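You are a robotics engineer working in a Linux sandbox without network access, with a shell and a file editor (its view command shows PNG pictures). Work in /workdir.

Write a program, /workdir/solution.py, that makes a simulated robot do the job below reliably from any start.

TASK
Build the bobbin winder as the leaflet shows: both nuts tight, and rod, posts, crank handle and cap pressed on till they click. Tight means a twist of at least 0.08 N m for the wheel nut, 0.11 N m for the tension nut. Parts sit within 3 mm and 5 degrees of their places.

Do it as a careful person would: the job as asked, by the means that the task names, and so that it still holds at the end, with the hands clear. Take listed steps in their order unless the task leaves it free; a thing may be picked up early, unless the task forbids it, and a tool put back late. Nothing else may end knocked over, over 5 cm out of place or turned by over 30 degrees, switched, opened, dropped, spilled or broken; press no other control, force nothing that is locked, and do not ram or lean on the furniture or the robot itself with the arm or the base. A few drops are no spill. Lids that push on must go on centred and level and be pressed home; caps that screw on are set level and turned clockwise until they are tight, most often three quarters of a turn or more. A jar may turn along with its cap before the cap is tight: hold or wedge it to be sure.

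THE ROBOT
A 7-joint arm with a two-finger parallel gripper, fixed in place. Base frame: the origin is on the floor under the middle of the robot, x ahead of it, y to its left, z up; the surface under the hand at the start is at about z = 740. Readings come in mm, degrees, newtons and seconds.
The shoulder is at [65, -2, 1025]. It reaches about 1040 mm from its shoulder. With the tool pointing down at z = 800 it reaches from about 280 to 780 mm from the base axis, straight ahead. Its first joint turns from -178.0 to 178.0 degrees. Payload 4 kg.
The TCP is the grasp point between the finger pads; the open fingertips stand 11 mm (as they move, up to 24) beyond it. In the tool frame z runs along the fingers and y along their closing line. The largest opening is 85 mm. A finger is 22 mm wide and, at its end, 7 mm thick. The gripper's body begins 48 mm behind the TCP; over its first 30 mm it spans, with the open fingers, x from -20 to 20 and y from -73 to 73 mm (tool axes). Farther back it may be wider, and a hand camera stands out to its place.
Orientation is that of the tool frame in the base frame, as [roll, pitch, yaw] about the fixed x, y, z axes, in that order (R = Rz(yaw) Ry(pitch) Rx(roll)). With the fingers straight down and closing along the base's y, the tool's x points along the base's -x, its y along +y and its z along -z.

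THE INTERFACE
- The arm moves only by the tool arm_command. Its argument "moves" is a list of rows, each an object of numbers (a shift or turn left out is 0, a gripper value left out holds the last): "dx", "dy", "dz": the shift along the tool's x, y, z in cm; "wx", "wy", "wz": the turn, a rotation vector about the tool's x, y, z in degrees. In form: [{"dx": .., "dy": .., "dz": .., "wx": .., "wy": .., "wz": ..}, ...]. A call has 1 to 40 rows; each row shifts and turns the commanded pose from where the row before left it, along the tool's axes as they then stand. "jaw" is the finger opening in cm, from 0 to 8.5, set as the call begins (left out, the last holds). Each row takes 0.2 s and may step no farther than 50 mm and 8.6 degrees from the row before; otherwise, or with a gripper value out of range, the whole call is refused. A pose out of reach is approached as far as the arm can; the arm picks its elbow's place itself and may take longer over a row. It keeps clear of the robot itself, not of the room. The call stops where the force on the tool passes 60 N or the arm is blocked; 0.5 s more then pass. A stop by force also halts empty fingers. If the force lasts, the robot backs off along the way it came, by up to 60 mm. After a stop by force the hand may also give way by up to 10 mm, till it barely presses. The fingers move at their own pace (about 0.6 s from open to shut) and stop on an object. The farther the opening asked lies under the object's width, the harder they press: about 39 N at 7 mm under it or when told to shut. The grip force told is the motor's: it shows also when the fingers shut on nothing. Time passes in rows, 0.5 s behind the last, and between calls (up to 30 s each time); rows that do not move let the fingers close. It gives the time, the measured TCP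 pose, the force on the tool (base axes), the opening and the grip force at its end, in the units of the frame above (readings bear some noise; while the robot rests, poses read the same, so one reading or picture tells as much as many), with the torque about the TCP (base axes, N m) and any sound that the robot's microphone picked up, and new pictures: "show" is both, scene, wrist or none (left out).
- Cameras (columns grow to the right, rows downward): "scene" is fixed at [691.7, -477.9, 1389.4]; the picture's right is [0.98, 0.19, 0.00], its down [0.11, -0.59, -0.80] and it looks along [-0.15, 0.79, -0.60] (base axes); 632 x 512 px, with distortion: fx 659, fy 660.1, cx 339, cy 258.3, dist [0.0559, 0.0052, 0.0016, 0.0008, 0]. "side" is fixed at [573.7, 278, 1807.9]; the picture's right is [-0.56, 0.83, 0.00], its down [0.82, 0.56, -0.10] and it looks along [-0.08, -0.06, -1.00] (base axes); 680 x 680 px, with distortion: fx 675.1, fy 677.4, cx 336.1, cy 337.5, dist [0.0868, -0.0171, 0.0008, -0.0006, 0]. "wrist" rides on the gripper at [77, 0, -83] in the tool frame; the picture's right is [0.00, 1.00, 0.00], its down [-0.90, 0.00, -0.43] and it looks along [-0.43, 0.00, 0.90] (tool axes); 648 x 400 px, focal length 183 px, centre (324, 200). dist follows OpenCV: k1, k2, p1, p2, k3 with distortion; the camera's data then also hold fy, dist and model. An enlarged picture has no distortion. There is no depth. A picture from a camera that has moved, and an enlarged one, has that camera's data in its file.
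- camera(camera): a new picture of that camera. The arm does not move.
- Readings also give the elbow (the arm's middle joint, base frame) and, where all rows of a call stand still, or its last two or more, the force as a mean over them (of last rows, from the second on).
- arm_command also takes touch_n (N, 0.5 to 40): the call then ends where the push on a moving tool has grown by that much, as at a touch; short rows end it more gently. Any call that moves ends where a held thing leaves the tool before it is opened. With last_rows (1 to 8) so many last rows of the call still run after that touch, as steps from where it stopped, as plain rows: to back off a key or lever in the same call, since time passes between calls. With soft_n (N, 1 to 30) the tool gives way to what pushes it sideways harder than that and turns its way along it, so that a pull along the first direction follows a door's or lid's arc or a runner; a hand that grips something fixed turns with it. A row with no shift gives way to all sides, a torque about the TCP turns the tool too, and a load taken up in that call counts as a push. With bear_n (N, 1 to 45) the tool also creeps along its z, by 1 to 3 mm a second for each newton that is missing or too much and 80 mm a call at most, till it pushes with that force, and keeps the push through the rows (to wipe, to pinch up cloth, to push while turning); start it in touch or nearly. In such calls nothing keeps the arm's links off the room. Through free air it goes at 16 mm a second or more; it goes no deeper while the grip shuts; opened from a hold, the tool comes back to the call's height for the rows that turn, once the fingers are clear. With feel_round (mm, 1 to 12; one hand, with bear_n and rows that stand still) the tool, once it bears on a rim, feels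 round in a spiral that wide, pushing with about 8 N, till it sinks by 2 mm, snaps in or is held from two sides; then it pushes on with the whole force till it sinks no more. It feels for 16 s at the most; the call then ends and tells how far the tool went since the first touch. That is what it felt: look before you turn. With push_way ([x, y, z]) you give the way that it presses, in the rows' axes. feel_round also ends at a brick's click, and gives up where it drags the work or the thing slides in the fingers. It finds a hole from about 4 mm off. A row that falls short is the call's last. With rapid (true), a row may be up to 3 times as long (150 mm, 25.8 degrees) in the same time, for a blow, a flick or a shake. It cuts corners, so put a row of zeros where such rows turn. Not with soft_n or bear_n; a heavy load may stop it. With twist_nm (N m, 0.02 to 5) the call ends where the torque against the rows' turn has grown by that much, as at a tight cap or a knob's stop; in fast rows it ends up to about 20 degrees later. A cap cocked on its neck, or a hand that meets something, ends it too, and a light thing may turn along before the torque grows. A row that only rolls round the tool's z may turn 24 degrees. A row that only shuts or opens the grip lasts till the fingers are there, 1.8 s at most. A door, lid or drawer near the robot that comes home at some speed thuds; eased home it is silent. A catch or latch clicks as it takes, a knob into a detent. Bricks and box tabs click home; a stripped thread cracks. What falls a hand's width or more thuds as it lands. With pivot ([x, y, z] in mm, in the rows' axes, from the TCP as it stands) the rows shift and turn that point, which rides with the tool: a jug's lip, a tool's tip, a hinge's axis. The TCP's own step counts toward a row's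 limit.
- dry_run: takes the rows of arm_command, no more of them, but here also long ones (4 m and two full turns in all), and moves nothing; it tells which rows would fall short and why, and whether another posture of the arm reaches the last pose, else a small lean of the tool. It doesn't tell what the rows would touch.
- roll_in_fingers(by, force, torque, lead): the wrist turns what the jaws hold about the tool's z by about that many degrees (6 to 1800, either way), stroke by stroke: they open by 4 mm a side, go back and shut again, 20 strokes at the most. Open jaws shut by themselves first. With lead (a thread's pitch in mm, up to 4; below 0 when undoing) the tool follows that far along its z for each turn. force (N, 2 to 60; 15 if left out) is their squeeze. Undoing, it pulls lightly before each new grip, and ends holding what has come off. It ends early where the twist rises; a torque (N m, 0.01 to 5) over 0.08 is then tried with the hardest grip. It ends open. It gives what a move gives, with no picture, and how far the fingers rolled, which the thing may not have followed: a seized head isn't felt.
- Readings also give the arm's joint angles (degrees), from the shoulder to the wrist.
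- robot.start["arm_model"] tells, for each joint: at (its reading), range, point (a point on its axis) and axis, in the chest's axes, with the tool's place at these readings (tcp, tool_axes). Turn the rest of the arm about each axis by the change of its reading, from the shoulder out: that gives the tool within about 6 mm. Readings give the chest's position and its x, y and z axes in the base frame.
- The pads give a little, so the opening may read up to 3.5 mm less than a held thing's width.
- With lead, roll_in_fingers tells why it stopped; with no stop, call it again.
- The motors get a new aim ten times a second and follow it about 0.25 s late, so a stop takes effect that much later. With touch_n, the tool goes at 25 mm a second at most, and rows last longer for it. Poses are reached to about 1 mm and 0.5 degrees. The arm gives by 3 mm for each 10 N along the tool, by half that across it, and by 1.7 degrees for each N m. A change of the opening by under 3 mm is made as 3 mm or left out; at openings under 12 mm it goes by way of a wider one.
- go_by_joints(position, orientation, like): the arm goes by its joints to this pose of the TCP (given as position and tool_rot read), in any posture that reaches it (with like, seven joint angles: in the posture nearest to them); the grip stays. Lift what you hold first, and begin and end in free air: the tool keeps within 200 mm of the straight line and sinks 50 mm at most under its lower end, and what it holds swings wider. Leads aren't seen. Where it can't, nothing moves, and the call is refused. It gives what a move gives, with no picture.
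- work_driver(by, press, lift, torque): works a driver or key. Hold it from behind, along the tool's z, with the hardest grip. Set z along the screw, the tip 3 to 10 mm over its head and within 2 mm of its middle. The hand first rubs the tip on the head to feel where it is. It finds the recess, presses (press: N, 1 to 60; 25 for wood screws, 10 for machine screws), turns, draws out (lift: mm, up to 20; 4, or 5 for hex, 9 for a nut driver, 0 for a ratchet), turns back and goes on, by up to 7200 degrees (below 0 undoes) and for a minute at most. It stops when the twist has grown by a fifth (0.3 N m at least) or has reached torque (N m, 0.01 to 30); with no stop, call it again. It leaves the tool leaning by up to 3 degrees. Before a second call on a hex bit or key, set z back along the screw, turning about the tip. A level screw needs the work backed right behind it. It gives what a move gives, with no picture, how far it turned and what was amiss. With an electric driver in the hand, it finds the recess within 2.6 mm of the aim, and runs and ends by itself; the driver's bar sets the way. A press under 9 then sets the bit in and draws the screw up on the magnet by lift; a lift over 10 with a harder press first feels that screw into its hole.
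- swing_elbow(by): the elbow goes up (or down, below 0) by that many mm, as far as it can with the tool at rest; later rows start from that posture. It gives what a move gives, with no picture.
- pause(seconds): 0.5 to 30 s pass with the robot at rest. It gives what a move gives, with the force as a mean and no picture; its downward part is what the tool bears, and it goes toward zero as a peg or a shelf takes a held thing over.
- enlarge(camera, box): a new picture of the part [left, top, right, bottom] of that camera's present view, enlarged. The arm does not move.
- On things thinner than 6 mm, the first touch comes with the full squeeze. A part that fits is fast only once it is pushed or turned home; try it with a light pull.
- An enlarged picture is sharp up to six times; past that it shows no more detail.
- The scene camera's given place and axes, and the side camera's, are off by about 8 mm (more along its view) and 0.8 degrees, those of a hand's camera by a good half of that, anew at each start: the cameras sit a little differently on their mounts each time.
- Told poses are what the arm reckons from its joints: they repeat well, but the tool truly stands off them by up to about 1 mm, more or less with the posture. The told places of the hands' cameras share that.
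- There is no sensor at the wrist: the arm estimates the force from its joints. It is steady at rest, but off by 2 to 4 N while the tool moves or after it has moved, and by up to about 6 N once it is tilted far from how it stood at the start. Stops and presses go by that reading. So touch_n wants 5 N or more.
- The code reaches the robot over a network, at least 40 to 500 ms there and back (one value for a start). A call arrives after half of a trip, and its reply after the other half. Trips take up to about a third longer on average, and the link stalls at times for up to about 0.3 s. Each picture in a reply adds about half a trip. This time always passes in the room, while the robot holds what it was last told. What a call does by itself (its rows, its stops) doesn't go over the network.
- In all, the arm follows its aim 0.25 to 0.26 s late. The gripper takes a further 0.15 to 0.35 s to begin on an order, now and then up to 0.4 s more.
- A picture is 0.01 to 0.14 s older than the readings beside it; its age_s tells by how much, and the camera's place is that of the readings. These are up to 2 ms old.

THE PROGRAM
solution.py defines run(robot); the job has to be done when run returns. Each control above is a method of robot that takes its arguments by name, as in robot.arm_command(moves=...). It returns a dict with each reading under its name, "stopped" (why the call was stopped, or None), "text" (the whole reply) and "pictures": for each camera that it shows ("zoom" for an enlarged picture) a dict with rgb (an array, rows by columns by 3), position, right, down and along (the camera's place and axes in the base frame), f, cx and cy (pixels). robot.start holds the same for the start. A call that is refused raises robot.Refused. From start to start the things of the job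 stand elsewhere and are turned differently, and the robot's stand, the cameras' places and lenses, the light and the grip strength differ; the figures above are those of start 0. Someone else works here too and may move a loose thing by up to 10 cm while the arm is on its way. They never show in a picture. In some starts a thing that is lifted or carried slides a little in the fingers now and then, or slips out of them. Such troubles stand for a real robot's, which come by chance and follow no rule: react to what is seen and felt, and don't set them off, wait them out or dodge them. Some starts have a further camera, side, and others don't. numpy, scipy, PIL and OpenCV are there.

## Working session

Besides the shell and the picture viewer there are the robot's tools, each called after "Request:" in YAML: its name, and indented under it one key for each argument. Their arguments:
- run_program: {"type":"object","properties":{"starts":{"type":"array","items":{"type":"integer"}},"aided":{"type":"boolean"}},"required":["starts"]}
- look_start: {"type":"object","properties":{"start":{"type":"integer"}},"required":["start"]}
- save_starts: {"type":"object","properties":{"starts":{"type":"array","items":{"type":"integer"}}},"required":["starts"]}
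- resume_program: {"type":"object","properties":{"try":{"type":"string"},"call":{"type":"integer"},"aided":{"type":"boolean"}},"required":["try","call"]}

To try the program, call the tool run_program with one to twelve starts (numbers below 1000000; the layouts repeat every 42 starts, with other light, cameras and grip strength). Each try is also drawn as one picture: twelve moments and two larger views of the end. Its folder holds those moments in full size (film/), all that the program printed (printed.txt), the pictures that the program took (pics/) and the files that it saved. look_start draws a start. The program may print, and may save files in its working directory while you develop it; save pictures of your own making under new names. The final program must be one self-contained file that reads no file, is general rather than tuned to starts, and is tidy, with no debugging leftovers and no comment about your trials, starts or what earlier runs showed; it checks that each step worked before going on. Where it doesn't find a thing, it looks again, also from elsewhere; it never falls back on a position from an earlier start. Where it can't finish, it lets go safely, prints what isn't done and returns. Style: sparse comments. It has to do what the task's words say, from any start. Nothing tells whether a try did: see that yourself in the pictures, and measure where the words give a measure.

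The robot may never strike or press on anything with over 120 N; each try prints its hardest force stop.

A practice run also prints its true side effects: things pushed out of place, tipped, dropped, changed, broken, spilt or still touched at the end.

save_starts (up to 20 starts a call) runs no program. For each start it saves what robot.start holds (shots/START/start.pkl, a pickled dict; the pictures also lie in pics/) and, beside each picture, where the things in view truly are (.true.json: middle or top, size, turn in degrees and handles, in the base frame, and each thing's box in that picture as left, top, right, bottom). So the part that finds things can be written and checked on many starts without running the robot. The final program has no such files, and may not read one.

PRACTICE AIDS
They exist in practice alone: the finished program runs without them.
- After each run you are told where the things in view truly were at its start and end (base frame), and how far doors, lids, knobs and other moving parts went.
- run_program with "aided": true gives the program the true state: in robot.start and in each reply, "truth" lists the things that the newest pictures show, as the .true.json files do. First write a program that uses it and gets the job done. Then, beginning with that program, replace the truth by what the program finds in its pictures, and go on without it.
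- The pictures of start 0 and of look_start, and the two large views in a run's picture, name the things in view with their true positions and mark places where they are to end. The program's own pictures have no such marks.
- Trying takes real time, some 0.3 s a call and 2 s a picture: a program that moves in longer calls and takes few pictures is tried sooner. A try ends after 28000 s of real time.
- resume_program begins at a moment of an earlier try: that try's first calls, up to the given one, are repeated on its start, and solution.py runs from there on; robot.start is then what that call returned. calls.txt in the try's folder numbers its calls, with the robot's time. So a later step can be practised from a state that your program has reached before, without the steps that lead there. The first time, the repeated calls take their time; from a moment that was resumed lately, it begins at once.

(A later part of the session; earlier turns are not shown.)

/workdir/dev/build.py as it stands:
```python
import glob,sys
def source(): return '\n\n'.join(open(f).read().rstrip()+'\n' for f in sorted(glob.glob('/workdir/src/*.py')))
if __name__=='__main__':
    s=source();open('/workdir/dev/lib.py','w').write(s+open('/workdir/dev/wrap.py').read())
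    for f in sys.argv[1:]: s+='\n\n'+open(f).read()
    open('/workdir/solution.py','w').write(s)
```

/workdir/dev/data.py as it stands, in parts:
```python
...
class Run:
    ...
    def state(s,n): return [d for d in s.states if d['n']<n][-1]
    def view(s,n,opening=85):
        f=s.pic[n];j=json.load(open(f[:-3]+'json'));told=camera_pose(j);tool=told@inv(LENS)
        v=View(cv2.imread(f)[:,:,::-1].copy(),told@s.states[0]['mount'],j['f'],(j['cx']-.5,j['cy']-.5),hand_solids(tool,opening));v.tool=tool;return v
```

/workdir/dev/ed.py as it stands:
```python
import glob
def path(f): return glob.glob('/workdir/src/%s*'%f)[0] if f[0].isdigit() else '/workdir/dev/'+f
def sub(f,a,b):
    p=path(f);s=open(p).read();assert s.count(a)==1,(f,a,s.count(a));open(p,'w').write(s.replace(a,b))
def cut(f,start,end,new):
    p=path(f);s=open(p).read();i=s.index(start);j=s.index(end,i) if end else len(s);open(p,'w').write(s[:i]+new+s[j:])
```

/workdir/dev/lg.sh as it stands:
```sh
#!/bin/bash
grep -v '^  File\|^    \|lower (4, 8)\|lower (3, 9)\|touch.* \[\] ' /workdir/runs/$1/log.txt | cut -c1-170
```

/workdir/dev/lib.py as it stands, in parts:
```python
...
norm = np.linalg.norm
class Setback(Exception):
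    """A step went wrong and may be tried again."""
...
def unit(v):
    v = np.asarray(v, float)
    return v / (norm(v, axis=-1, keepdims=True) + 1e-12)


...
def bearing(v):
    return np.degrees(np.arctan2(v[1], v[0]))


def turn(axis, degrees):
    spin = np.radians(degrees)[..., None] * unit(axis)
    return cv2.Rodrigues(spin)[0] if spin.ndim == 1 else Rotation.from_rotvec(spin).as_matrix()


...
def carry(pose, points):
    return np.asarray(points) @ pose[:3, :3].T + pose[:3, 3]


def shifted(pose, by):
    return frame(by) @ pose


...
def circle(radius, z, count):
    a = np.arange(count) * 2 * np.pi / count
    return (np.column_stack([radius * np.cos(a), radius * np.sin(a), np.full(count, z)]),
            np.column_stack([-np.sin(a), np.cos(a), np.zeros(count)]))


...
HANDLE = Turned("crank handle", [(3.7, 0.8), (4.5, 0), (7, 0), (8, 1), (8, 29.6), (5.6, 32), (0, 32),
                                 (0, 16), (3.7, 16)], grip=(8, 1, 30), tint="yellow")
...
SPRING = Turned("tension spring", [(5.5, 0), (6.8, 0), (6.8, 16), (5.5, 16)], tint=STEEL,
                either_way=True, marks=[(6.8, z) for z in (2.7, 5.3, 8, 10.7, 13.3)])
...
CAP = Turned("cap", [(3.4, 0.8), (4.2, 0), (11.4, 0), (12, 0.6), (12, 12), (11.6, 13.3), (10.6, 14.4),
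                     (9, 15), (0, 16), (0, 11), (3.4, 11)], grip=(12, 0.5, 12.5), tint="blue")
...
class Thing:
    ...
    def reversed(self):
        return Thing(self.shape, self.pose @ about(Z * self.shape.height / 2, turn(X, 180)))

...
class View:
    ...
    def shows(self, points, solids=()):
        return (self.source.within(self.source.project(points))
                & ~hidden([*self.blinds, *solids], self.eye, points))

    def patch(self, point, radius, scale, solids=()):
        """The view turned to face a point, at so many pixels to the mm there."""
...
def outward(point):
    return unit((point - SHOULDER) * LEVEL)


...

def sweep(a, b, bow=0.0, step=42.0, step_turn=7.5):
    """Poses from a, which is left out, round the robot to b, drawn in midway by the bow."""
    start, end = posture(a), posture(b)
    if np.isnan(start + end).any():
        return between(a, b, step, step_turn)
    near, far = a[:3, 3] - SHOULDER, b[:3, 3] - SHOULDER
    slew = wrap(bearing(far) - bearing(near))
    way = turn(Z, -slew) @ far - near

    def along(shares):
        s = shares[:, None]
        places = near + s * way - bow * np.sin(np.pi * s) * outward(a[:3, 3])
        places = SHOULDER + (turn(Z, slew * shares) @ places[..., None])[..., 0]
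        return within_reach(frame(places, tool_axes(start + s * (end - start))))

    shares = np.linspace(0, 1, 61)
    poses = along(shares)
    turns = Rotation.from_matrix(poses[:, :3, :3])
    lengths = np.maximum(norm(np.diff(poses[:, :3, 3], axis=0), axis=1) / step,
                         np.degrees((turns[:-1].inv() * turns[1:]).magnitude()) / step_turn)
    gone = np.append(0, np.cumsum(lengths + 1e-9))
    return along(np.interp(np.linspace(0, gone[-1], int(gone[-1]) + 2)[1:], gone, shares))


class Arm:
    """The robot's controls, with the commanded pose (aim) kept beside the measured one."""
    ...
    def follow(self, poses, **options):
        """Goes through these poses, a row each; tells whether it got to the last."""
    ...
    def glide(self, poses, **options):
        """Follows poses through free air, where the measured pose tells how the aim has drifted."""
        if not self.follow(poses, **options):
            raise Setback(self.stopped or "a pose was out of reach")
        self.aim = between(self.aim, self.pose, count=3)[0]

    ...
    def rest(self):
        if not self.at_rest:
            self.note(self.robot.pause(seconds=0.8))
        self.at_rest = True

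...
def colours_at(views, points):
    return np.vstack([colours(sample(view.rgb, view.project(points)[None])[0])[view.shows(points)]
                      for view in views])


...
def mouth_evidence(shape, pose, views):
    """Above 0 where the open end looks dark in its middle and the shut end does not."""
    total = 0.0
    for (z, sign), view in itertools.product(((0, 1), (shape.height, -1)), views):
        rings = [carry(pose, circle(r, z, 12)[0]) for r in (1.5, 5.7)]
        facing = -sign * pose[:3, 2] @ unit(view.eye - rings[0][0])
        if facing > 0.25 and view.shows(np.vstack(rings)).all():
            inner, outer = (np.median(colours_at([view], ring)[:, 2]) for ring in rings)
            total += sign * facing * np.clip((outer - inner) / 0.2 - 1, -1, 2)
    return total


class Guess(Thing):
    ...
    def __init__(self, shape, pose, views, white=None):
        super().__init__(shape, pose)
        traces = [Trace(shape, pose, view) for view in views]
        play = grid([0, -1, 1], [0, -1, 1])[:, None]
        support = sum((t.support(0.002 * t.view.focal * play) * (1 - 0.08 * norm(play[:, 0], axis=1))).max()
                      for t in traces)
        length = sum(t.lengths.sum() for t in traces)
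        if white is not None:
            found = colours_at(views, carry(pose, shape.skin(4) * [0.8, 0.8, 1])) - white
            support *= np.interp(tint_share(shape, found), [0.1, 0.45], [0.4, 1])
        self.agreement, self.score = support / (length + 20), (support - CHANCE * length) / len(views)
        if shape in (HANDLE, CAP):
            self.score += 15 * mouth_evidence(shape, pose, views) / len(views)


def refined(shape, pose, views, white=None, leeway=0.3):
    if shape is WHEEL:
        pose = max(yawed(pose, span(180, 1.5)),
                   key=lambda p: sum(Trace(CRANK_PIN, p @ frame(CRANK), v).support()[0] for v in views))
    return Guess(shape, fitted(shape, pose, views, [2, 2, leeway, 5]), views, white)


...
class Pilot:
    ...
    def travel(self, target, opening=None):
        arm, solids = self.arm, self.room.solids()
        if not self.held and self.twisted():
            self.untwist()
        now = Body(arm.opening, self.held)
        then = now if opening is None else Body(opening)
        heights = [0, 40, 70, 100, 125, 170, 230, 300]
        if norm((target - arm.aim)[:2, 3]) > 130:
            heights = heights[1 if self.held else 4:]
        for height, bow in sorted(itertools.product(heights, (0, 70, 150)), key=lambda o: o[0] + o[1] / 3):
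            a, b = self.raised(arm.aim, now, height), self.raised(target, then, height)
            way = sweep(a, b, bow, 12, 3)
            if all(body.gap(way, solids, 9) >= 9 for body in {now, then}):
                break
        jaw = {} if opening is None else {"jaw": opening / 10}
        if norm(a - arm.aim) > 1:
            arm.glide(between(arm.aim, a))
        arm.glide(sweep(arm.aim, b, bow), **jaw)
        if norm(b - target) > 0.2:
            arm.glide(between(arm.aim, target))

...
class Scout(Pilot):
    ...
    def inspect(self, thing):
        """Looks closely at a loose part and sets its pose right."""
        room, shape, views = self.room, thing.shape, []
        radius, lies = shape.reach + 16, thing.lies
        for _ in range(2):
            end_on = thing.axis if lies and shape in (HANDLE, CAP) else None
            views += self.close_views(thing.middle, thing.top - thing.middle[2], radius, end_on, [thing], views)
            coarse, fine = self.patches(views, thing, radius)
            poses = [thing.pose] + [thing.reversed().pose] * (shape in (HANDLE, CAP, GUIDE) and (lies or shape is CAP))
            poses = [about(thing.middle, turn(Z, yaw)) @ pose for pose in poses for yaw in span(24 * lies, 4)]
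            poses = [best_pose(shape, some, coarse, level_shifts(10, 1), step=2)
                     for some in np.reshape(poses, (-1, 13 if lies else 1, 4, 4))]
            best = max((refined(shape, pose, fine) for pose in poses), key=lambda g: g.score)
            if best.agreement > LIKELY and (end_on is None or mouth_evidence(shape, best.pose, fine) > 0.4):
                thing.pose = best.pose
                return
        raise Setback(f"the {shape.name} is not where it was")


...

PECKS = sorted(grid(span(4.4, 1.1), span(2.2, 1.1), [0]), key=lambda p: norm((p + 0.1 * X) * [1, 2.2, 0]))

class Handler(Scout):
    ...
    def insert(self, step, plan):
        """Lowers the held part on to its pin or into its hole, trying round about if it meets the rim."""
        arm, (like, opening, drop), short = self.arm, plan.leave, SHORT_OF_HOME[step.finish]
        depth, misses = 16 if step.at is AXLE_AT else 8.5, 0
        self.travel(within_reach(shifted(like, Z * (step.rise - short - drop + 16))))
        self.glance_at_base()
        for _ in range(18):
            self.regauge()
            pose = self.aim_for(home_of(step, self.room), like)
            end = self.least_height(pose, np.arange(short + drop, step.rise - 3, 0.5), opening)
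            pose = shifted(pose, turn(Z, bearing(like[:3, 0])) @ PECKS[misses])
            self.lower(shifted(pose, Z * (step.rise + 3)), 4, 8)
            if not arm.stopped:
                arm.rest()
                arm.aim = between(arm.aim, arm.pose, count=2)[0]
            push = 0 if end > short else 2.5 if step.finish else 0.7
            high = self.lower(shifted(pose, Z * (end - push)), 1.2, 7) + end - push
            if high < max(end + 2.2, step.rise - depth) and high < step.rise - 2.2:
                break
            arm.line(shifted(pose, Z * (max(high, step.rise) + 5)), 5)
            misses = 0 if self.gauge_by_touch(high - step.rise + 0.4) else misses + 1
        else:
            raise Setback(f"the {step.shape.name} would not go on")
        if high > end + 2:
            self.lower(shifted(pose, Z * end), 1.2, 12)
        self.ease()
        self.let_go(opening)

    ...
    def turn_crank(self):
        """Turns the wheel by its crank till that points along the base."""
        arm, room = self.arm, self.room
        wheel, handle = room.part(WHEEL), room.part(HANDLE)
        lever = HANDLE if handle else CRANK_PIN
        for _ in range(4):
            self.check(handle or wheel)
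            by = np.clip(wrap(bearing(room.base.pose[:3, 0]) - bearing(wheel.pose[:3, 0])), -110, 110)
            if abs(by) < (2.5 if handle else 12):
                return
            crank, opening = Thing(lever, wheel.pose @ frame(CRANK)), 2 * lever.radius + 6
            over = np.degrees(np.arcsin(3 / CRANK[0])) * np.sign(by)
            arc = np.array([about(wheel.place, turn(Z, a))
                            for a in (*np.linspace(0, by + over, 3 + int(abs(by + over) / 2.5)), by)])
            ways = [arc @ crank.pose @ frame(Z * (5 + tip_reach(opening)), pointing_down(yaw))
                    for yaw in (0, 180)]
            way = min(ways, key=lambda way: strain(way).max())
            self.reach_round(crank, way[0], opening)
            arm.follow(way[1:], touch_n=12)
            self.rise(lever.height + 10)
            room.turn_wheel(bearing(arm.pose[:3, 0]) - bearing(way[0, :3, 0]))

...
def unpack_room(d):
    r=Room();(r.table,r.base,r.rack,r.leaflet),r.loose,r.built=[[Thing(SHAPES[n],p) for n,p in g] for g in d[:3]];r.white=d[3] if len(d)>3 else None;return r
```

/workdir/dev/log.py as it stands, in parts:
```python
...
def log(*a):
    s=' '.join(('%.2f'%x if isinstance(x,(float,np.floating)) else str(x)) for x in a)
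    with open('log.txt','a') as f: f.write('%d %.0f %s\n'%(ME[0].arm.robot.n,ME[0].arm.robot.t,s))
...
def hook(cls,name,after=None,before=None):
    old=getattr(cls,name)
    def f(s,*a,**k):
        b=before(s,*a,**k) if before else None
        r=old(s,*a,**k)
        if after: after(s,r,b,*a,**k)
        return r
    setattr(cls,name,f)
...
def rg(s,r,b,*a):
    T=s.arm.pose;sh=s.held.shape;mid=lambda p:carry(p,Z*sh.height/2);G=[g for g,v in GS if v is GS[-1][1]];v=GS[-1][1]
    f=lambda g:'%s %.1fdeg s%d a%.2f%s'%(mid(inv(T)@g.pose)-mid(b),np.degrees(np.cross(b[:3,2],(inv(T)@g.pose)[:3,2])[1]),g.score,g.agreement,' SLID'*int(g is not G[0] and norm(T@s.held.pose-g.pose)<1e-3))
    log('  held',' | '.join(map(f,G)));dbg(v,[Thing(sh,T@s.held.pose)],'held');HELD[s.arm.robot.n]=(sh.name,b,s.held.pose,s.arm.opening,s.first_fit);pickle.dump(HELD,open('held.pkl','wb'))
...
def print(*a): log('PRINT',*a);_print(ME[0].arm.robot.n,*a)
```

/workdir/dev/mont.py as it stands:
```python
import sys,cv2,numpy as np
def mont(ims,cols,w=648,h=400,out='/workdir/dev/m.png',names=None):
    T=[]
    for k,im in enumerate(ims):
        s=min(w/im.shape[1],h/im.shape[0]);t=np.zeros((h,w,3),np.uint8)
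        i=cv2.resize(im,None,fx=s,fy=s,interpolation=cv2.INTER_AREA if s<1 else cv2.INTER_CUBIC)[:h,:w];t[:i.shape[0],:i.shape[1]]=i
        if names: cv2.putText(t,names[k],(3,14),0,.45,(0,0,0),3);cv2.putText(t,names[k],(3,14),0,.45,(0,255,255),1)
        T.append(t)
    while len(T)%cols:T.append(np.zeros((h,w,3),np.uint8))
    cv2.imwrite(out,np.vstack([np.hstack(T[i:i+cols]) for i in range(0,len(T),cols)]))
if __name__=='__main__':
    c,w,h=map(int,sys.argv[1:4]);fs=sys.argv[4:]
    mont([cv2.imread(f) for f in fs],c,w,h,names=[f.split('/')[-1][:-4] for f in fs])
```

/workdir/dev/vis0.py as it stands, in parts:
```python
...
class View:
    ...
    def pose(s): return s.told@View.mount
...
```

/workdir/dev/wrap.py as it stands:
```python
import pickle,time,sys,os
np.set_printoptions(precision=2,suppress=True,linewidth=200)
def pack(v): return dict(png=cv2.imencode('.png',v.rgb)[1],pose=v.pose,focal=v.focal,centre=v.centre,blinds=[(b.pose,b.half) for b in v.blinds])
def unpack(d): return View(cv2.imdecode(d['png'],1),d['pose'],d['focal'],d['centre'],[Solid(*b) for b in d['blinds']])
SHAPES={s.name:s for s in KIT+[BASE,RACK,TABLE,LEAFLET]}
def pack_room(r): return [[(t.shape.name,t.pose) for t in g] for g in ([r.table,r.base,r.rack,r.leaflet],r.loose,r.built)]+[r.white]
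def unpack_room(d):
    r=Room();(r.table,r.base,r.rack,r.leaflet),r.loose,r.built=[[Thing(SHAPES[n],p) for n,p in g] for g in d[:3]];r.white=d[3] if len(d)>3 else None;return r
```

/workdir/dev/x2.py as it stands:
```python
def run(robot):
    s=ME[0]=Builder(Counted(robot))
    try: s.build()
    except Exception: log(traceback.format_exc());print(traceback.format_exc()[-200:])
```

Request:
run_program:
  starts: [7,10,12,16,17,18]
  aided: true

```text
start 7: the program ran to its end; ended at 1733 s after 924 calls; force stops 0; side effects: none; picture: runs/034_start7/film.png
truly, at the start (base frame, mm): winder base middle [463.0, 251.0, 775.0], turned -45.0 degrees; brass collar middle [117.0, 354.0, 761.0], turned 133.0 degrees; brass collar middle [317.0, 456.0, 761.0], turned -106.0 degrees; drive wheel middle [645.0, 71.0, 753.0], turned -128.0 degrees; tyred spindle middle [426.0, 426.0, 764.0], turned -72.0 degrees; tension disc middle [164.0, 350.0, 766.0], turned -40.0 degrees; tension disc middle [209.0, 313.0, 766.0], turned -40.0 degrees; tension spring middle [346.0, 202.0, 748.0], turned -81.0 degrees; spool seat middle [799.0, 138.0, 744.0], turned 161.0 degrees; large spool middle [714.0, 186.0, 769.0], turned 130.0 degrees; metal bobbin middle [462.0, 112.0, 745.0], turned 141.0 degrees; metal bobbin middle [178.0, 526.0, 752.0], turned -126.0 degrees; metal bobbin middle [488.0, 451.0, 745.0], turned -153.0 degrees; wheel nut middle [414.0, 497.0, 746.0], turned -5.0 degrees; crank handle middle [466.0, 31.0, 748.0], turned 168.0 degrees; tension nut middle [303.0, 323.0, 746.0], turned -152.0 degrees
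truly, at the end (base frame, mm): winder base middle [463.0, 251.0, 775.0], turned -45.0 degrees; brass collar middle [490.0, 235.0, 767.0], turned -8.0 degrees; brass collar middle [534.0, 192.0, 767.0], turned -138.0 degrees; drive wheel middle [534.0, 192.0, 785.0], turned -48.0 degrees; tyred spindle middle [491.0, 235.0, 796.0], turned -116.0 degrees; tension disc middle [390.0, 266.0, 777.0], turned -74.0 degrees; tension disc middle [390.0, 266.0, 772.0], turned -83.0 degrees; tension spring middle [389.0, 265.0, 788.0], turned -128.0 degrees; spool seat middle [412.0, 353.0, 773.0], turned -116.0 degrees; large spool middle [413.0, 353.0, 806.0], turned 85.0 degrees; metal bobbin middle [493.0, 292.0, 767.0], turned -121.0 degrees; metal bobbin middle [491.0, 235.0, 813.0], turned -105.0 degrees; metal bobbin middle [461.0, 319.0, 767.0], turned 164.0 degrees; wheel nut middle [534.0, 192.0, 806.0], turned -53.0 degrees; crank handle middle [560.0, 163.0, 800.0], turned 154.0 degrees; tension nut middle [390.0, 265.0, 802.0], turned -167.0 degrees
922 The bobbin winder is built.

start 10: the program ran to its end; ended at 1613 s after 920 calls; force stops 0; side effects: none; picture: runs/034_start10/film.png
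truly, at the start (base frame, mm): winder base middle [499.0, 216.0, 775.0], turned -45.0 degrees; brass collar middle [537.0, 358.0, 745.0], turned -143.0 degrees; brass collar middle [591.0, 337.0, 745.0], turned 42.0 degrees; drive wheel middle [652.0, 31.0, 753.0], turned -48.0 degrees; tyred spindle middle [451.0, 385.0, 750.0], turned -121.0 degrees; tension disc middle [215.0, 335.0, 766.0], turned -45.0 degrees; tension disc middle [256.0, 294.0, 766.0], turned -45.0 degrees; tension spring middle [221.0, 229.0, 748.0], turned 176.0 degrees; spool seat middle [501.0, -53.0, 744.0], turned -89.0 degrees; large spool middle [777.0, 109.0, 769.0], turned 173.0 degrees; metal bobbin middle [641.0, 298.0, 745.0], turned 82.0 degrees; metal bobbin middle [518.0, 393.0, 745.0], turned 157.0 degrees; metal bobbin middle [295.0, 169.0, 745.0], turned -83.0 degrees; wheel nut middle [388.0, 368.0, 746.0], turned -48.0 degrees; crank handle middle [718.0, 152.0, 748.0], turned -140.0 degrees; tension nut middle [392.0, 156.0, 746.0], turned 0.0 degrees
truly, at the end (base frame, mm): winder base middle [499.0, 216.0, 775.0], turned -45.0 degrees; brass collar middle [526.0, 200.0, 767.0], turned 85.0 degrees; brass collar middle [569.0, 157.0, 767.0], turned -6.0 degrees; drive wheel middle [570.0, 157.0, 785.0], turned -45.0 degrees; tyred spindle middle [525.0, 200.0, 796.0], turned 105.0 degrees; tension disc middle [426.0, 230.0, 777.0], turned -82.0 degrees; tension disc middle [425.0, 229.0, 772.0], turned -142.0 degrees; tension spring middle [426.0, 229.0, 788.0], turned 79.0 degrees; spool seat middle [448.0, 317.0, 773.0], turned -164.0 degrees; large spool middle [448.0, 317.0, 806.0], turned 134.0 degrees; metal bobbin middle [528.0, 257.0, 767.0], turned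 -165.0 degrees; metal bobbin middle [496.0, 283.0, 767.0], turned 113.0 degrees; metal bobbin middle [526.0, 200.0, 813.0], turned -141.0 degrees; wheel nut middle [569.0, 156.0, 806.0], turned 148.0 degrees; crank handle middle [597.0, 129.0, 800.0], turned -76.0 degrees; tension nut middle [425.0, 230.0, 802.0], turned -70.0 degrees
918 The bobbin winder is built.

start 12: the program ran to its end; ended at 1986 s after 940 calls; force stops 0; side effects: none; picture: runs/034_start12/film.png
truly, at the start (base frame, mm): winder base middle [413.0, -207.0, 775.0], turned -89.0 degrees; brass collar middle [304.0, -260.0, 745.0], turned 66.0 degrees; brass collar middle [548.0, -34.0, 745.0], turned 63.0 degrees; drive wheel middle [363.0, -445.0, 753.0], turned -30.0 degrees; tyred spindle middle [299.0, -54.0, 764.0], turned -1.0 degrees; tension disc middle [289.0, 85.0, 766.0], turned -90.0 degrees; tension disc middle [289.0, 27.0, 766.0], turned -90.0 degrees; tension spring middle [355.0, 74.0, 764.0], turned -16.0 degrees; spool seat middle [541.0, -218.0, 744.0], turned 150.0 degrees; large spool middle [359.0, -563.0, 769.0], turned 8.0 degrees; metal bobbin middle [558.0, 191.0, 745.0], turned -75.0 degrees; metal bobbin middle [278.0, -97.0, 745.0], turned -28.0 degrees; metal bobbin middle [573.0, 143.0, 745.0], turned 49.0 degrees; wheel nut middle [294.0, 201.0, 746.0], turned -147.0 degrees; crank handle middle [535.0, -562.0, 748.0], turned -34.0 degrees; tension nut middle [431.0, 43.0, 762.0], turned 142.0 degrees
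truly, at the end (base frame, mm): winder base middle [413.0, -207.0, 775.0], turned -89.0 degrees; brass collar middle [422.0, -299.0, 767.0], turned 85.0 degrees; brass collar middle [421.0, -237.0, 767.0], turned 139.0 degrees; drive wheel middle [422.0, -299.0, 785.0], turned -92.0 degrees; tyred spindle middle [421.0, -238.0, 796.0], turned -74.0 degrees; tension disc middle [370.0, -146.0, 777.0], turned 173.0 degrees; tension disc middle [370.0, -146.0, 772.0], turned -172.0 degrees; tension spring middle [370.0, -145.0, 788.0], turned -99.0 degrees; spool seat middle [447.0, -98.0, 773.0], turned 150.0 degrees; large spool middle [448.0, -99.0, 806.0], turned -81.0 degrees; metal bobbin middle [421.0, -238.0, 813.0], turned -66.0 degrees; metal bobbin middle [458.0, -157.0, 767.0], turned -117.0 degrees; metal bobbin middle [463.0, -199.0, 767.0], turned 117.0 degrees; wheel nut middle [422.0, -299.0, 806.0], turned 83.0 degrees; crank handle middle [421.0, -338.0, 800.0], turned -123.0 degrees; tension nut middle [370.0, -146.0, 802.0], turned 37.0 degrees
938 The bobbin winder is built.

start 16: the program ran to its end; ended at 1798 s after 1032 calls; force stops 0; side effects: none; picture: runs/034_start16/film.png
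truly, at the start (base frame, mm): winder base middle [557.0, 235.0, 775.0], turned 153.0 degrees; brass collar middle [327.0, 592.0, 745.0], turned -38.0 degrees; brass collar middle [414.0, 141.0, 745.0], turned 176.0 degrees; drive wheel middle [524.0, 12.0, 753.0], turned 137.0 degrees; tyred spindle middle [304.0, 204.0, 764.0], turned -28.0 degrees; tension disc middle [215.0, 335.0, 766.0], turned -45.0 degrees; tension disc middle [256.0, 294.0, 766.0], turned -45.0 degrees; tension spring middle [295.0, 270.0, 746.0], turned -104.0 degrees; spool seat middle [801.0, 66.0, 744.0], turned 79.0 degrees; large spool middle [680.0, 60.0, 769.0], turned 38.0 degrees; metal bobbin middle [484.0, 456.0, 745.0], turned 101.0 degrees; metal bobbin middle [387.0, 602.0, 745.0], turned 131.0 degrees; metal bobbin middle [455.0, 517.0, 745.0], turned 20.0 degrees; wheel nut middle [105.0, 347.0, 746.0], turned -17.0 degrees; crank handle middle [633.0, -89.0, 748.0], turned -98.0 degrees; tension nut middle [153.0, 432.0, 746.0], turned -10.0 degrees
truly, at the end (base frame, mm): winder base middle [557.0, 235.0, 775.0], turned 153.0 degrees; brass collar middle [527.0, 242.0, 767.0], turned 166.0 degrees; brass collar middle [472.0, 270.0, 767.0], turned 121.0 degrees; drive wheel middle [472.0, 270.0, 785.0], turned 153.0 degrees; tyred spindle middle [527.0, 242.0, 796.0], turned -77.0 degrees; tension disc middle [632.0, 245.0, 777.0], turned -147.0 degrees; tension disc middle [632.0, 245.0, 772.0], turned 153.0 degrees; tension spring middle [632.0, 244.0, 788.0], turned 45.0 degrees; spool seat middle [637.0, 154.0, 773.0], turned -156.0 degrees; large spool middle [637.0, 154.0, 806.0], turned -72.0 degrees; metal bobbin middle [581.0, 171.0, 767.0], turned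 51.0 degrees; metal bobbin middle [527.0, 242.0, 813.0], turned 76.0 degrees; metal bobbin middle [542.0, 187.0, 767.0], turned -1.0 degrees; wheel nut middle [472.0, 270.0, 806.0], turned 137.0 degrees; crank handle middle [438.0, 288.0, 800.0], turned 107.0 degrees; tension nut middle [632.0, 244.0, 802.0], turned -174.0 degrees
465 Setback: the tension spring is not where it was.
1030 The bobbin winder is built.

start 17: the program ran to its end; ended at 2005 s after 1081 calls; force stops 0; side effects: none; picture: runs/034_start17/film.png
truly, at the start (base frame, mm): winder base middle [411.0, -284.0, 775.0], turned -97.0 degrees; brass collar middle [563.0, -136.0, 745.0], turned 30.0 degrees; brass collar middle [524.0, -43.0, 761.0], turned -111.0 degrees; drive wheel middle [476.0, -594.0, 753.0], turned 140.0 degrees; tyred spindle middle [512.0, 140.0, 764.0], turned -11.0 degrees; tension disc middle [339.0, 35.0, 766.0], turned -90.0 degrees; tension disc middle [339.0, -23.0, 766.0], turned -90.0 degrees; tension spring middle [388.0, -65.0, 748.0], turned 36.0 degrees; spool seat middle [356.0, -509.0, 744.0], turned -9.0 degrees; large spool middle [722.0, -548.0, 769.0], turned -151.0 degrees; metal bobbin middle [614.0, 56.0, 752.0], turned -89.0 degrees; metal bobbin middle [461.0, 153.0, 745.0], turned 5.0 degrees; metal bobbin middle [464.0, -1.0, 761.0], turned -122.0 degrees; wheel nut middle [321.0, 111.0, 762.0], turned 143.0 degrees; crank handle middle [563.0, -482.0, 748.0], turned 71.0 degrees; tension nut middle [400.0, 140.0, 750.0], turned 171.0 degrees
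truly, at the end (base frame, mm): winder base middle [411.0, -284.0, 775.0], turned -97.0 degrees; brass collar middle [408.0, -376.0, 767.0], turned -66.0 degrees; brass collar middle [415.0, -315.0, 767.0], turned 75.0 degrees; drive wheel middle [407.0, -376.0, 785.0], turned -100.0 degrees; tyred spindle middle [415.0, -315.0, 796.0], turned -10.0 degrees; tension disc middle [378.0, -216.0, 777.0], turned 179.0 degrees; tension disc middle [378.0, -216.0, 772.0], turned -163.0 degrees; tension spring middle [378.0, -216.0, 788.0], turned 35.0 degrees; spool seat middle [461.0, -182.0, 773.0], turned -108.0 degrees; large spool middle [462.0, -181.0, 806.0], turned -76.0 degrees; metal bobbin middle [462.0, -282.0, 767.0], turned 52.0 degrees; metal bobbin middle [415.0, -314.0, 813.0], turned -122.0 degrees; metal bobbin middle [464.0, -240.0, 767.0], turned 157.0 degrees; wheel nut middle [407.0, -376.0, 806.0], turned 35.0 degrees; crank handle middle [401.0, -414.0, 800.0], turned -151.0 degrees; tension nut middle [378.0, -217.0, 802.0], turned -21.0 degrees
179 Setback: the brass collar is not where it was.
1079 The bobbin winder is built.

start 18: the program ran to its end; ended at 2059 s after 1234 calls; force stops 0; side effects: none; picture: runs/034_start18/film.png
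truly, at the start (base frame, mm): winder base middle [368.0, -33.0, 775.0], turned 2.0 degrees; brass collar middle [423.0, 79.0, 745.0], turned -102.0 degrees; brass collar middle [438.0, 128.0, 761.0], turned 177.0 degrees; drive wheel middle [310.0, -247.0, 753.0], turned 84.0 degrees; tyred spindle middle [514.0, -139.0, 764.0], turned -125.0 degrees; tension disc middle [289.0, 185.0, 766.0], turned -90.0 degrees; tension disc middle [289.0, 127.0, 766.0], turned -90.0 degrees; tension spring middle [473.0, 296.0, 748.0], turned 53.0 degrees; spool seat middle [294.0, -348.0, 744.0], turned 91.0 degrees; large spool middle [430.0, -418.0, 769.0], turned -164.0 degrees; metal bobbin middle [235.0, 86.0, 745.0], turned 33.0 degrees; metal bobbin middle [221.0, 175.0, 745.0], turned -20.0 degrees; metal bobbin middle [564.0, -28.0, 745.0], turned -33.0 degrees; wheel nut middle [487.0, 77.0, 746.0], turned 0.0 degrees; crank handle middle [520.0, -333.0, 748.0], turned -32.0 degrees; tension nut middle [305.0, 290.0, 746.0], turned -37.0 degrees
truly, at the end (base frame, mm): winder base middle [368.0, -33.0, 775.0], turned 2.0 degrees; brass collar middle [459.0, -22.0, 767.0], turned -137.0 degrees; brass collar middle [398.0, -24.0, 767.0], turned 175.0 degrees; drive wheel middle [459.0, -22.0, 785.0], turned 1.0 degrees; tyred spindle middle [398.0, -24.0, 796.0], turned -124.0 degrees; tension disc middle [307.0, -77.0, 777.0], turned -145.0 degrees; tension disc middle [307.0, -76.0, 772.0], turned -133.0 degrees; tension spring middle [308.0, -77.0, 788.0], turned -81.0 degrees; spool seat middle [259.0, 0.0, 773.0], turned 92.0 degrees; large spool middle [259.0, 0.0, 806.0], turned 170.0 degrees; metal bobbin middle [317.0, 12.0, 767.0], turned 20.0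 degrees; metal bobbin middle [359.0, 17.0, 767.0], turned -77.0 degrees; metal bobbin middle [398.0, -24.0, 813.0], turned 0.0 degrees; wheel nut middle [460.0, -22.0, 806.0], turned 117.0 degrees; crank handle middle [498.0, -21.0, 800.0], turned 48.0 degrees; tension nut middle [307.0, -77.0, 802.0], turned -129.0 degrees
176 Setback: stopped in row 4: the held thing left the tool; the commanded pose is now the measured one.
499 Setback: the crank handle is not where it was.
1232 The bobbin winder is built.
```

```bash
cd /workdir; python3 dev/odd.py 034 | cut -c1-160; grep -h glance runs/034*/log.txt | awk '{print $4}' | sort -n | head -5 | xargs; ls runs/034_start7 | grep -v '^d0\|state'; grep -h "roll" runs/034_start{7,12,18}/log.txt | cut -c1-140 | sed "s/'lead': 1, //" | head -24
```

```text
== 034_start10
151 0 brass collar tries 36.4 0.0
263 <3 tyred spindle> held [-0.55 -0.23 -0. ] -0.0deg s23 a0.28 | [-0.55 -0.23 -0. ] -0.0deg s23 a0.28 SLID
365 5 crank handle tries 13.6 1.4
621 11 red post tries 12.2 1.9
720 <13 spool seat> lower (1.2, 12) [0.1 0.15 1.92] F [-0.2 0.6 0. ]
== 034_start12
461 <8 tension spring> held [-0. -0.04 0. ] -0.0deg s17 a0.29 | [-0. -0.04 0. ] -0.0deg s17 a0.29 SLID
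616 11 red post tries 12.3 12.6 2.5
== 034_start16
329 <5 crank handle> held [ 0.32 0.1 -0. ] -0.0deg s3 a0.18 | [1.31 0.17 0. ] -0.0deg s20 a0.37 SLID
439 <8 tension spring> inspect tension spring [296. 271. 746.] moved [ 1.67 -0.98 -0.17] tilt 90 a 0.26
465 <8 tension spring> inspect tension spring [449. 146. 746.] moved [-0.25 0.68 0.07] tilt 90 a 0.26
465 <8 tension spring> PRINT Setback: the tension spring is not where it was.
606 <8 tension spring> inspect tension spring [450. 146. 745.] moved [-0.12 -1.29 -0.28] tilt 90 a 0.27
691 <10 white post> held [-0.11 0.17 -0. ] 0.1deg s13 a0.24 | [-0.11 0.17 -0. ] 0.1deg s13 a0.24 SLID
== 034_start17
179 <1 brass collar> inspect brass collar [528. -37. 761.] moved [3.79 6.64 0.06] tilt 0 a 0.03
179 <1 brass collar> PRINT Setback: the brass collar is not where it was.
509 5 crank handle tries 14.2 1.3
612 <8 tension spring> held [-0.14 -0.33 0. ] 0.0deg s17 a0.29 | [-0.14 -0.33 0. ] 0.0deg s17 a0.29 SLID
== 034_start18
155 <0 brass collar> lower (1.2, 7) [-1.89 -0.84 -0.43] F [0.2 0.4 2.5]
176 <1 brass collar> stop arm_command stopped in row 4: the held thing left the tool [] [ 1.3 2.2 -3.2]
176 <1 brass collar> PRINT Setback: stopped in row 4: the held thing left the tool; the commanded pose is now the measured one.
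321 1 brass collar tries 29.3 0.8
499 <5 crank handle> PRINT Setback: the crank handle is not where it was.
== 034_start7
370 <5 crank handle> held [-0.03 0.07 0. ] -0.0deg s26 a0.27 | [-0.03 0.07 0. ] -0.0deg s26 a0.27 SLID
724 <13 spool seat> lower (1.2, 12) [0.05 0.38 2.3 ] F [-0.1 0. 0. ]
0.33 0.36 0.38 0.40 0.40
calls.txt
film
film.png
held.pkl
log.txt
pics
printed.txt
solution.py
survey136.pkl
294 444    roll {'by': 900, 'torque': 0.2} 880.00 [534.1 191.5 831.6] -172.50 None []
295 516    roll {'by': 900, 'torque': 0.2} 900.00 [533.8 191.7 830.4] -172.40 None []
296 565    roll {'by': 900, 'torque': 0.2} 373.00 [534.5 191.3 830.1] -47.50 the twist at the wrist rose to the torque asked for 
297 577    roll {'by': 90, 'torque': 0.3} 1.00 [534.3 191.6 830.3] -48.60 the twist at the wrist rose to the torque asked for []
524 989    roll {'by': 900, 'torque': 0.2} 890.00 [389.7 265.  828.2] -175.90 None []
525 1060    roll {'by': 900, 'torque': 0.2} 900.00 [390.1 265.4 826.8] -176.00 None []
526 1108    roll {'by': 900, 'torque': 0.2} 361.00 [389.6 265.4 825.9] -39.10 the twist at the wrist rose to the torque asked for
527 1119    roll {'by': 90, 'torque': 0.3} 2.00 [389.7 265.4 826. ] -43.70 the twist at the wrist rose to the torque asked for []
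301 533    roll {'by': 900, 'torque': 0.2} 880.00 [ 422.  -299.5  831.5] -163.40 None []
302 606    roll {'by': 900, 'torque': 0.2} 900.00 [ 422.4 -299.   829.8] -163.30 None []
303 655    roll {'by': 900, 'torque': 0.2} 361.00 [ 422.7 -299.7  828. ] -23.40 the twist at the wrist rose to the torque asked f
304 667    roll {'by': 90, 'torque': 0.3} 1.00 [ 422.6 -299.7  828. ] -24.50 the twist at the wrist rose to the torque asked for 
512 1098    roll {'by': 900, 'torque': 0.2} 900.00 [ 370.  -145.9  827.9] -169.60 None []
513 1169    roll {'by': 900, 'torque': 0.2} 900.00 [ 370.1 -145.9  826.4] -168.80 None []
514 1209    roll {'by': 900, 'torque': 0.2} 335.00 [ 370.2 -146.1  825.5] -127.80 the twist at the wrist rose to the torque asked
515 1221    roll {'by': 90, 'torque': 0.3} 2.00 [ 370.3 -146.2  825.5] -135.00 the twist at the wrist rose to the torque asked fo
437 584    roll {'by': 900, 'torque': 0.2} 890.00 [459.9 -21.9 831.2] -169.40 None []
438 657    roll {'by': 900, 'torque': 0.2} 900.00 [459.6 -21.6 830.2] -169.10 None []
439 696    roll {'by': 900, 'torque': 0.2} 320.00 [459.3 -21.2 829.9] -138.60 the twist at the wrist rose to the torque asked for
440 708    roll {'by': 90, 'torque': 0.3} 1.00 [459.7 -21.2 829.9] -139.60 the twist at the wrist rose to the torque asked for []
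818 1294    roll {'by': 900, 'torque': 0.2} 900.00 [307.3 -76.2 827.1] -154.10 None []
819 1365    roll {'by': 900, 'torque': 0.2} 900.00 [306.7 -76.1 825.6] -154.10 None []
820 1404    roll {'by': 900, 'torque': 0.2} 351.00 [306.4 -76.5 825.4] -104.30 the twist at the wrist rose to the torque asked fo
821 1416    roll {'by': 90, 'torque': 0.3} 2.00 [306.4 -76.4 825.4] -112.90 the twist at the wrist rose to the torque asked for [
```

View /workdir/runs/034_start17/film.png

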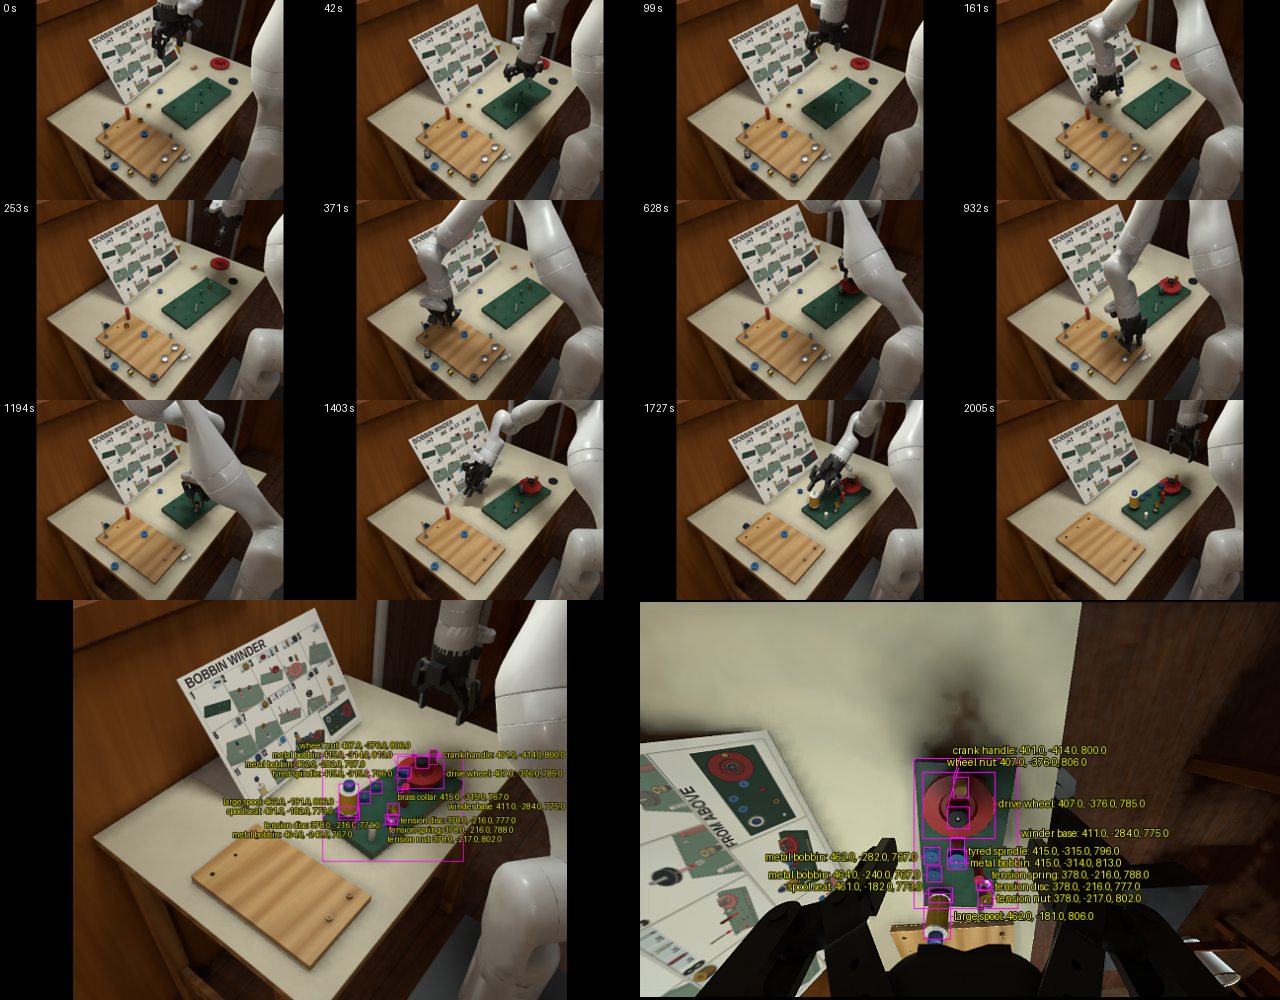

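```bash
cd /workdir && dev/lg.sh 034_start18 | awk '($1>=140 && $1<=166)||($1>=305&&$1<=335)||($1>=485 && $1<=640)' | grep -v "glance\|took" | cut -c1-125; ls runs/034_start18/d0{49,6[0-3]}* runs/034_start16/d0{4[3-6],60,61}*
```

```text
146 149   held [-0.35  0.02 -0.  ] 0.0deg s43 a0.47
151 155   held [-0.01 -0.01 -0.01] -0.1deg s55 a0.56
155 169   lower (1.2, 7) [-1.89 -0.84 -0.43] F [0.2 0.4 2.5]
164 180  check brass collar 0.21 [-0.16 -0.35  0.21] a 0.56
164 180 STEP 1 brass collar cpu 26.62
307 322  inspect brass collar [437. 128. 761.] moved [-0.3   0.   -0.02] tilt 0 a 0.60
307 322   plan 1.49 tilts 12 12 w 21.00 32.00 32.00 drop 0 0 held [ 4.54  0.   26.26] q [ 18.  42.   0. 103.  -1.  48.  -3.] 
312 329   held [-0.08  0.01 -0.01] 0.1deg s44 a0.51
317 334   held [-0.   -0.04 -0.11] -0.1deg s38 a0.46
321 342   lower (1.2, 7) [ 0.64  0.49 29.26] F [ 0.8  0.5 -0.9]
322 343   bytouch -0.64 False
324 344   held [-0.01 -0.01  0.02] -0.1deg s37 a0.45
327 353   lower (1.2, 7) [-0.68 -0.27  0.83] F [-0.8 -0.9  1.6]
485 793  check drive wheel 0.45 [-0.01  0.26  0.45] a 0.58 yaw -3.60
499 815  inspect crank handle [ 520. -332.  748.] moved [-0.21 -0.24 -0.03] tilt 90 a 0.57
499 815 PRINT Setback: the crank handle is not where it was.
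602 882 survey missing [] [('crank handle', 90), ('white post', 90)] cpu 66.27
602 882 STEP 5 crank handle cpu 66.27
609 904  check drive wheel 0.25 [-0.21  0.39  0.25] a 0.57 yaw -3.54
623 926  inspect crank handle [ 520. -332.  748.] moved [ 0.14 -0.19  0.01] tilt 90 a 0.57
623 926   plan 3.97 tilts 0 0 w 16 27.00 27.00 drop 0 0 held [-11.31  -0.    18.05] q [-36.  52.  -0.  80.  -0.  48.   4.] [-
632 946   held [ 0.31 -0.01 -0.  ] 0.1deg s29 a0.39
636 953   held [-0.    0.03  0.06] 0.0deg s32 a0.40
637 956   lower (1.5, 6) [0.13 0.58 1.14] F [-0.2 -0.2  4.4]
runs/034_start16/d0439_see.jpg
runs/034_start16/d0444_held.jpg
runs/034_start16/d0450_held.jpg
runs/034_start16/d0465_see.jpg
runs/034_start16/d0606_see.jpg
runs/034_start16/d0611_held.jpg
runs/034_start16/d0617_held.jpg
runs/034_start18/d0499_see.jpg
runs/034_start18/d0609_check.jpg
runs/034_start18/d0623_see.jpg
runs/034_start18/d0632_held.jpg
runs/034_start18/d0636_held.jpg
```

```bash
cd /workdir && python3 dev/mont.py 2 600 300 runs/034_start16/d0{439,465}_see.jpg runs/034_start18/d0{499,623}_see.jpg
```

```text
(no output)
```

View /workdir/dev/m.png

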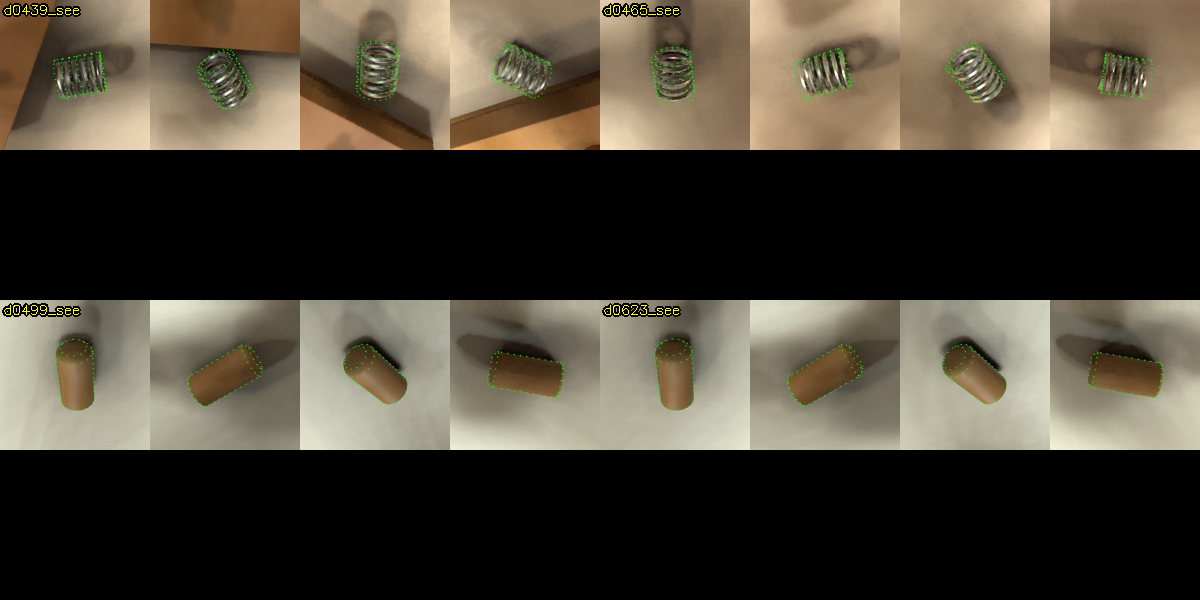

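```bash
cd /workdir/dev && cat > t17.py <<'E'
from data import *
import re
def contrast(shape,pose,view,z,ro):
    rings=[carry(pose,circle(r,z,12)[0]) for r in (1.5,ro)];sign=1 if z==0 else -1
    facing=-sign*pose[:3,2]@unit(view.eye-rings[0][0])
    if facing>.25 and view.shows(np.vstack(rings)).all():
        i,o=(np.median(colours_at([view],r)[:,2]) for r in rings);return facing,o-i
R={}
for d in sorted(glob.glob('/workdir/runs/03[24]_*')):
    r=Run(d.split('/')[-1])
    for shape in (HANDLE,CAP):
        ns=[int(l.split()[0]) for l in r.log if 'inspect '+shape.name in l]
        if not ns: continue
        n=ns[0];prev=max(int(l.split()[0]) for l in r.log if int(l.split()[0])<n)
        room=unpack_room(r.state(n)['room']);th=next(t for t in room.loose if t.shape is shape)
        V=[r.view(k) for k in r.pic if prev<k<=n];F=[v.patch(th.middle,shape.reach+16,4) for v in V]
        g=max((refined(shape,p,F) for p in (th.pose,th.reversed().pose)),key=lambda g:g.score)
        for z in (0,shape.height):
            for v in F:
                c=[contrast(shape,g.pose,v,z,ro) for ro in (4.5,5.1,5.7)]
                if all(c): R.setdefault((shape.name,z),[]).append([c[0][0]]+[x[1] for x in c])
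for k,v in R.items():
    v=np.array(v);print(k,len(v));print(np.percentile(v,[0,10,50,90,100],axis=0).T)
E
OMP_NUM_THREADS=1 python3 t17.py
```

```text
('crank handle', 0) 9
[[0.5  0.51 0.59 0.66 0.68]
 [0.54 0.56 0.67 1.21 1.29]
 [0.47 0.58 0.74 1.28 1.29]
 [0.45 0.57 0.75 1.28 1.31]]
('crank handle', np.float64(32.0)) 7
[[ 0.45  0.53  0.63  0.65  0.65]
 [-0.03 -0.01  0.01  0.04  0.05]
 [-0.01 -0.    0.02  0.06  0.08]
 [ 0.04  0.05  0.15  0.17  0.18]]
('cap', 0) 2
[[0.83 0.83 0.83 0.83 0.83]
 [1.4  1.4  1.43 1.46 1.47]
 [1.4  1.42 1.49 1.56 1.58]
 [1.42 1.43 1.49 1.56 1.57]]
('cap', np.float64(16.0)) 20
[[ 0.54  0.72  0.84  0.86  0.89]
 [-0.13 -0.05 -0.01  0.03  0.04]
 [-0.15 -0.06 -0.    0.03  0.08]
 [-0.15 -0.06 -0.01  0.03  0.08]]
```

```bash
cd /workdir/dev && python3 - <<'E'
from ed import *
sub('62','for r in (1.5, 5.7)]','for r in (1.5, 4.6)]')
sub('62','(outer - inner) / 0.2 - 1','(outer - inner) / 0.22 - 1')
sub('75','best.pose, fine) > 0.4)','best.pose, fine) > 0.3)')
sub('62','''        length = sum(t.lengths.sum() for t in traces)
''','''        length = sum(t.lengths.sum() for t in traces) * (0.7 if shape is SPRING else 1)
''')
sub('70','arm.glide(sweep(arm.aim, b, bow), **jaw)','arm.glide(sweep(arm.aim, b, bow, 15 if self.held else 42), **jaw)')
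sub('50','def sweep(a, b, bow=0.0, step=42.0, step_turn=7.5)','def sweep(a, b, bow=0.0, step=42.0, step_turn=7.5)')
sub('80','''            pose = shifted(pose, turn(Z, bearing(like[:3, 0])) @ PECKS[misses])
''','''            pose = shifted(pose, turn(Z, bearing(like[:3, 0])) @ PECKS[misses] - GIVE * outward(like[:3, 3]))
''')
sub('80','''PECKS = sorted''','''GIVE = 0.3  # how far the arm yields outward at a light touch
PECKS = sorted''')
sub('80','(2.5 if handle else 12)','(1.8 if handle else 12)')
sub('log.py',"g is not G[0] and norm(T@s.held.pose-g.pose)<1e-3","norm(g.pose-G[0].pose)>.3 and norm(T@s.held.pose-g.pose)<1e-3")
E
cat > drop.py <<'E'
RNG=[None];PEND=[False];NDROP=[0]
def arm_drop(s,r,b,t,p):
    if RNG[0] is None: RNG[0]=np.random.default_rng(int(abs(s.room.base.place).sum()*100))
    PEND[0]=RNG[0].random()<.3
hook(Handler,'take',arm_drop)
_gl=Arm.glide
def gl(s,poses,**o):
    if PEND[0] and ME[0].held and norm((poses[-1]-s.aim)[:2,3])>60:
        PEND[0]=False;k=int(RNG[0].random()*(len(poses)-3))
        if k: _gl(s,poses[:k])
        log('DROP',ME[0].held.shape.name,carry(s.pose,ME[0].held.middle).round(),k,len(poses))
        s.follow(poses[k:k+3],jaw=(s.opening+8)/10);s.rest();ME[0].held=None;raise Setback('test drop')
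    return _gl(s,poses,**o)
Arm.glide=gl
_p2=print
def print(*a): (log('PRINT',*a) if 'test drop' in a[0] else _p2(*a))
E
cd .. && python3 dev/build.py dev/wrap.py dev/log.py dev/drop.py dev/x2.py
```

```text
(no output)
```

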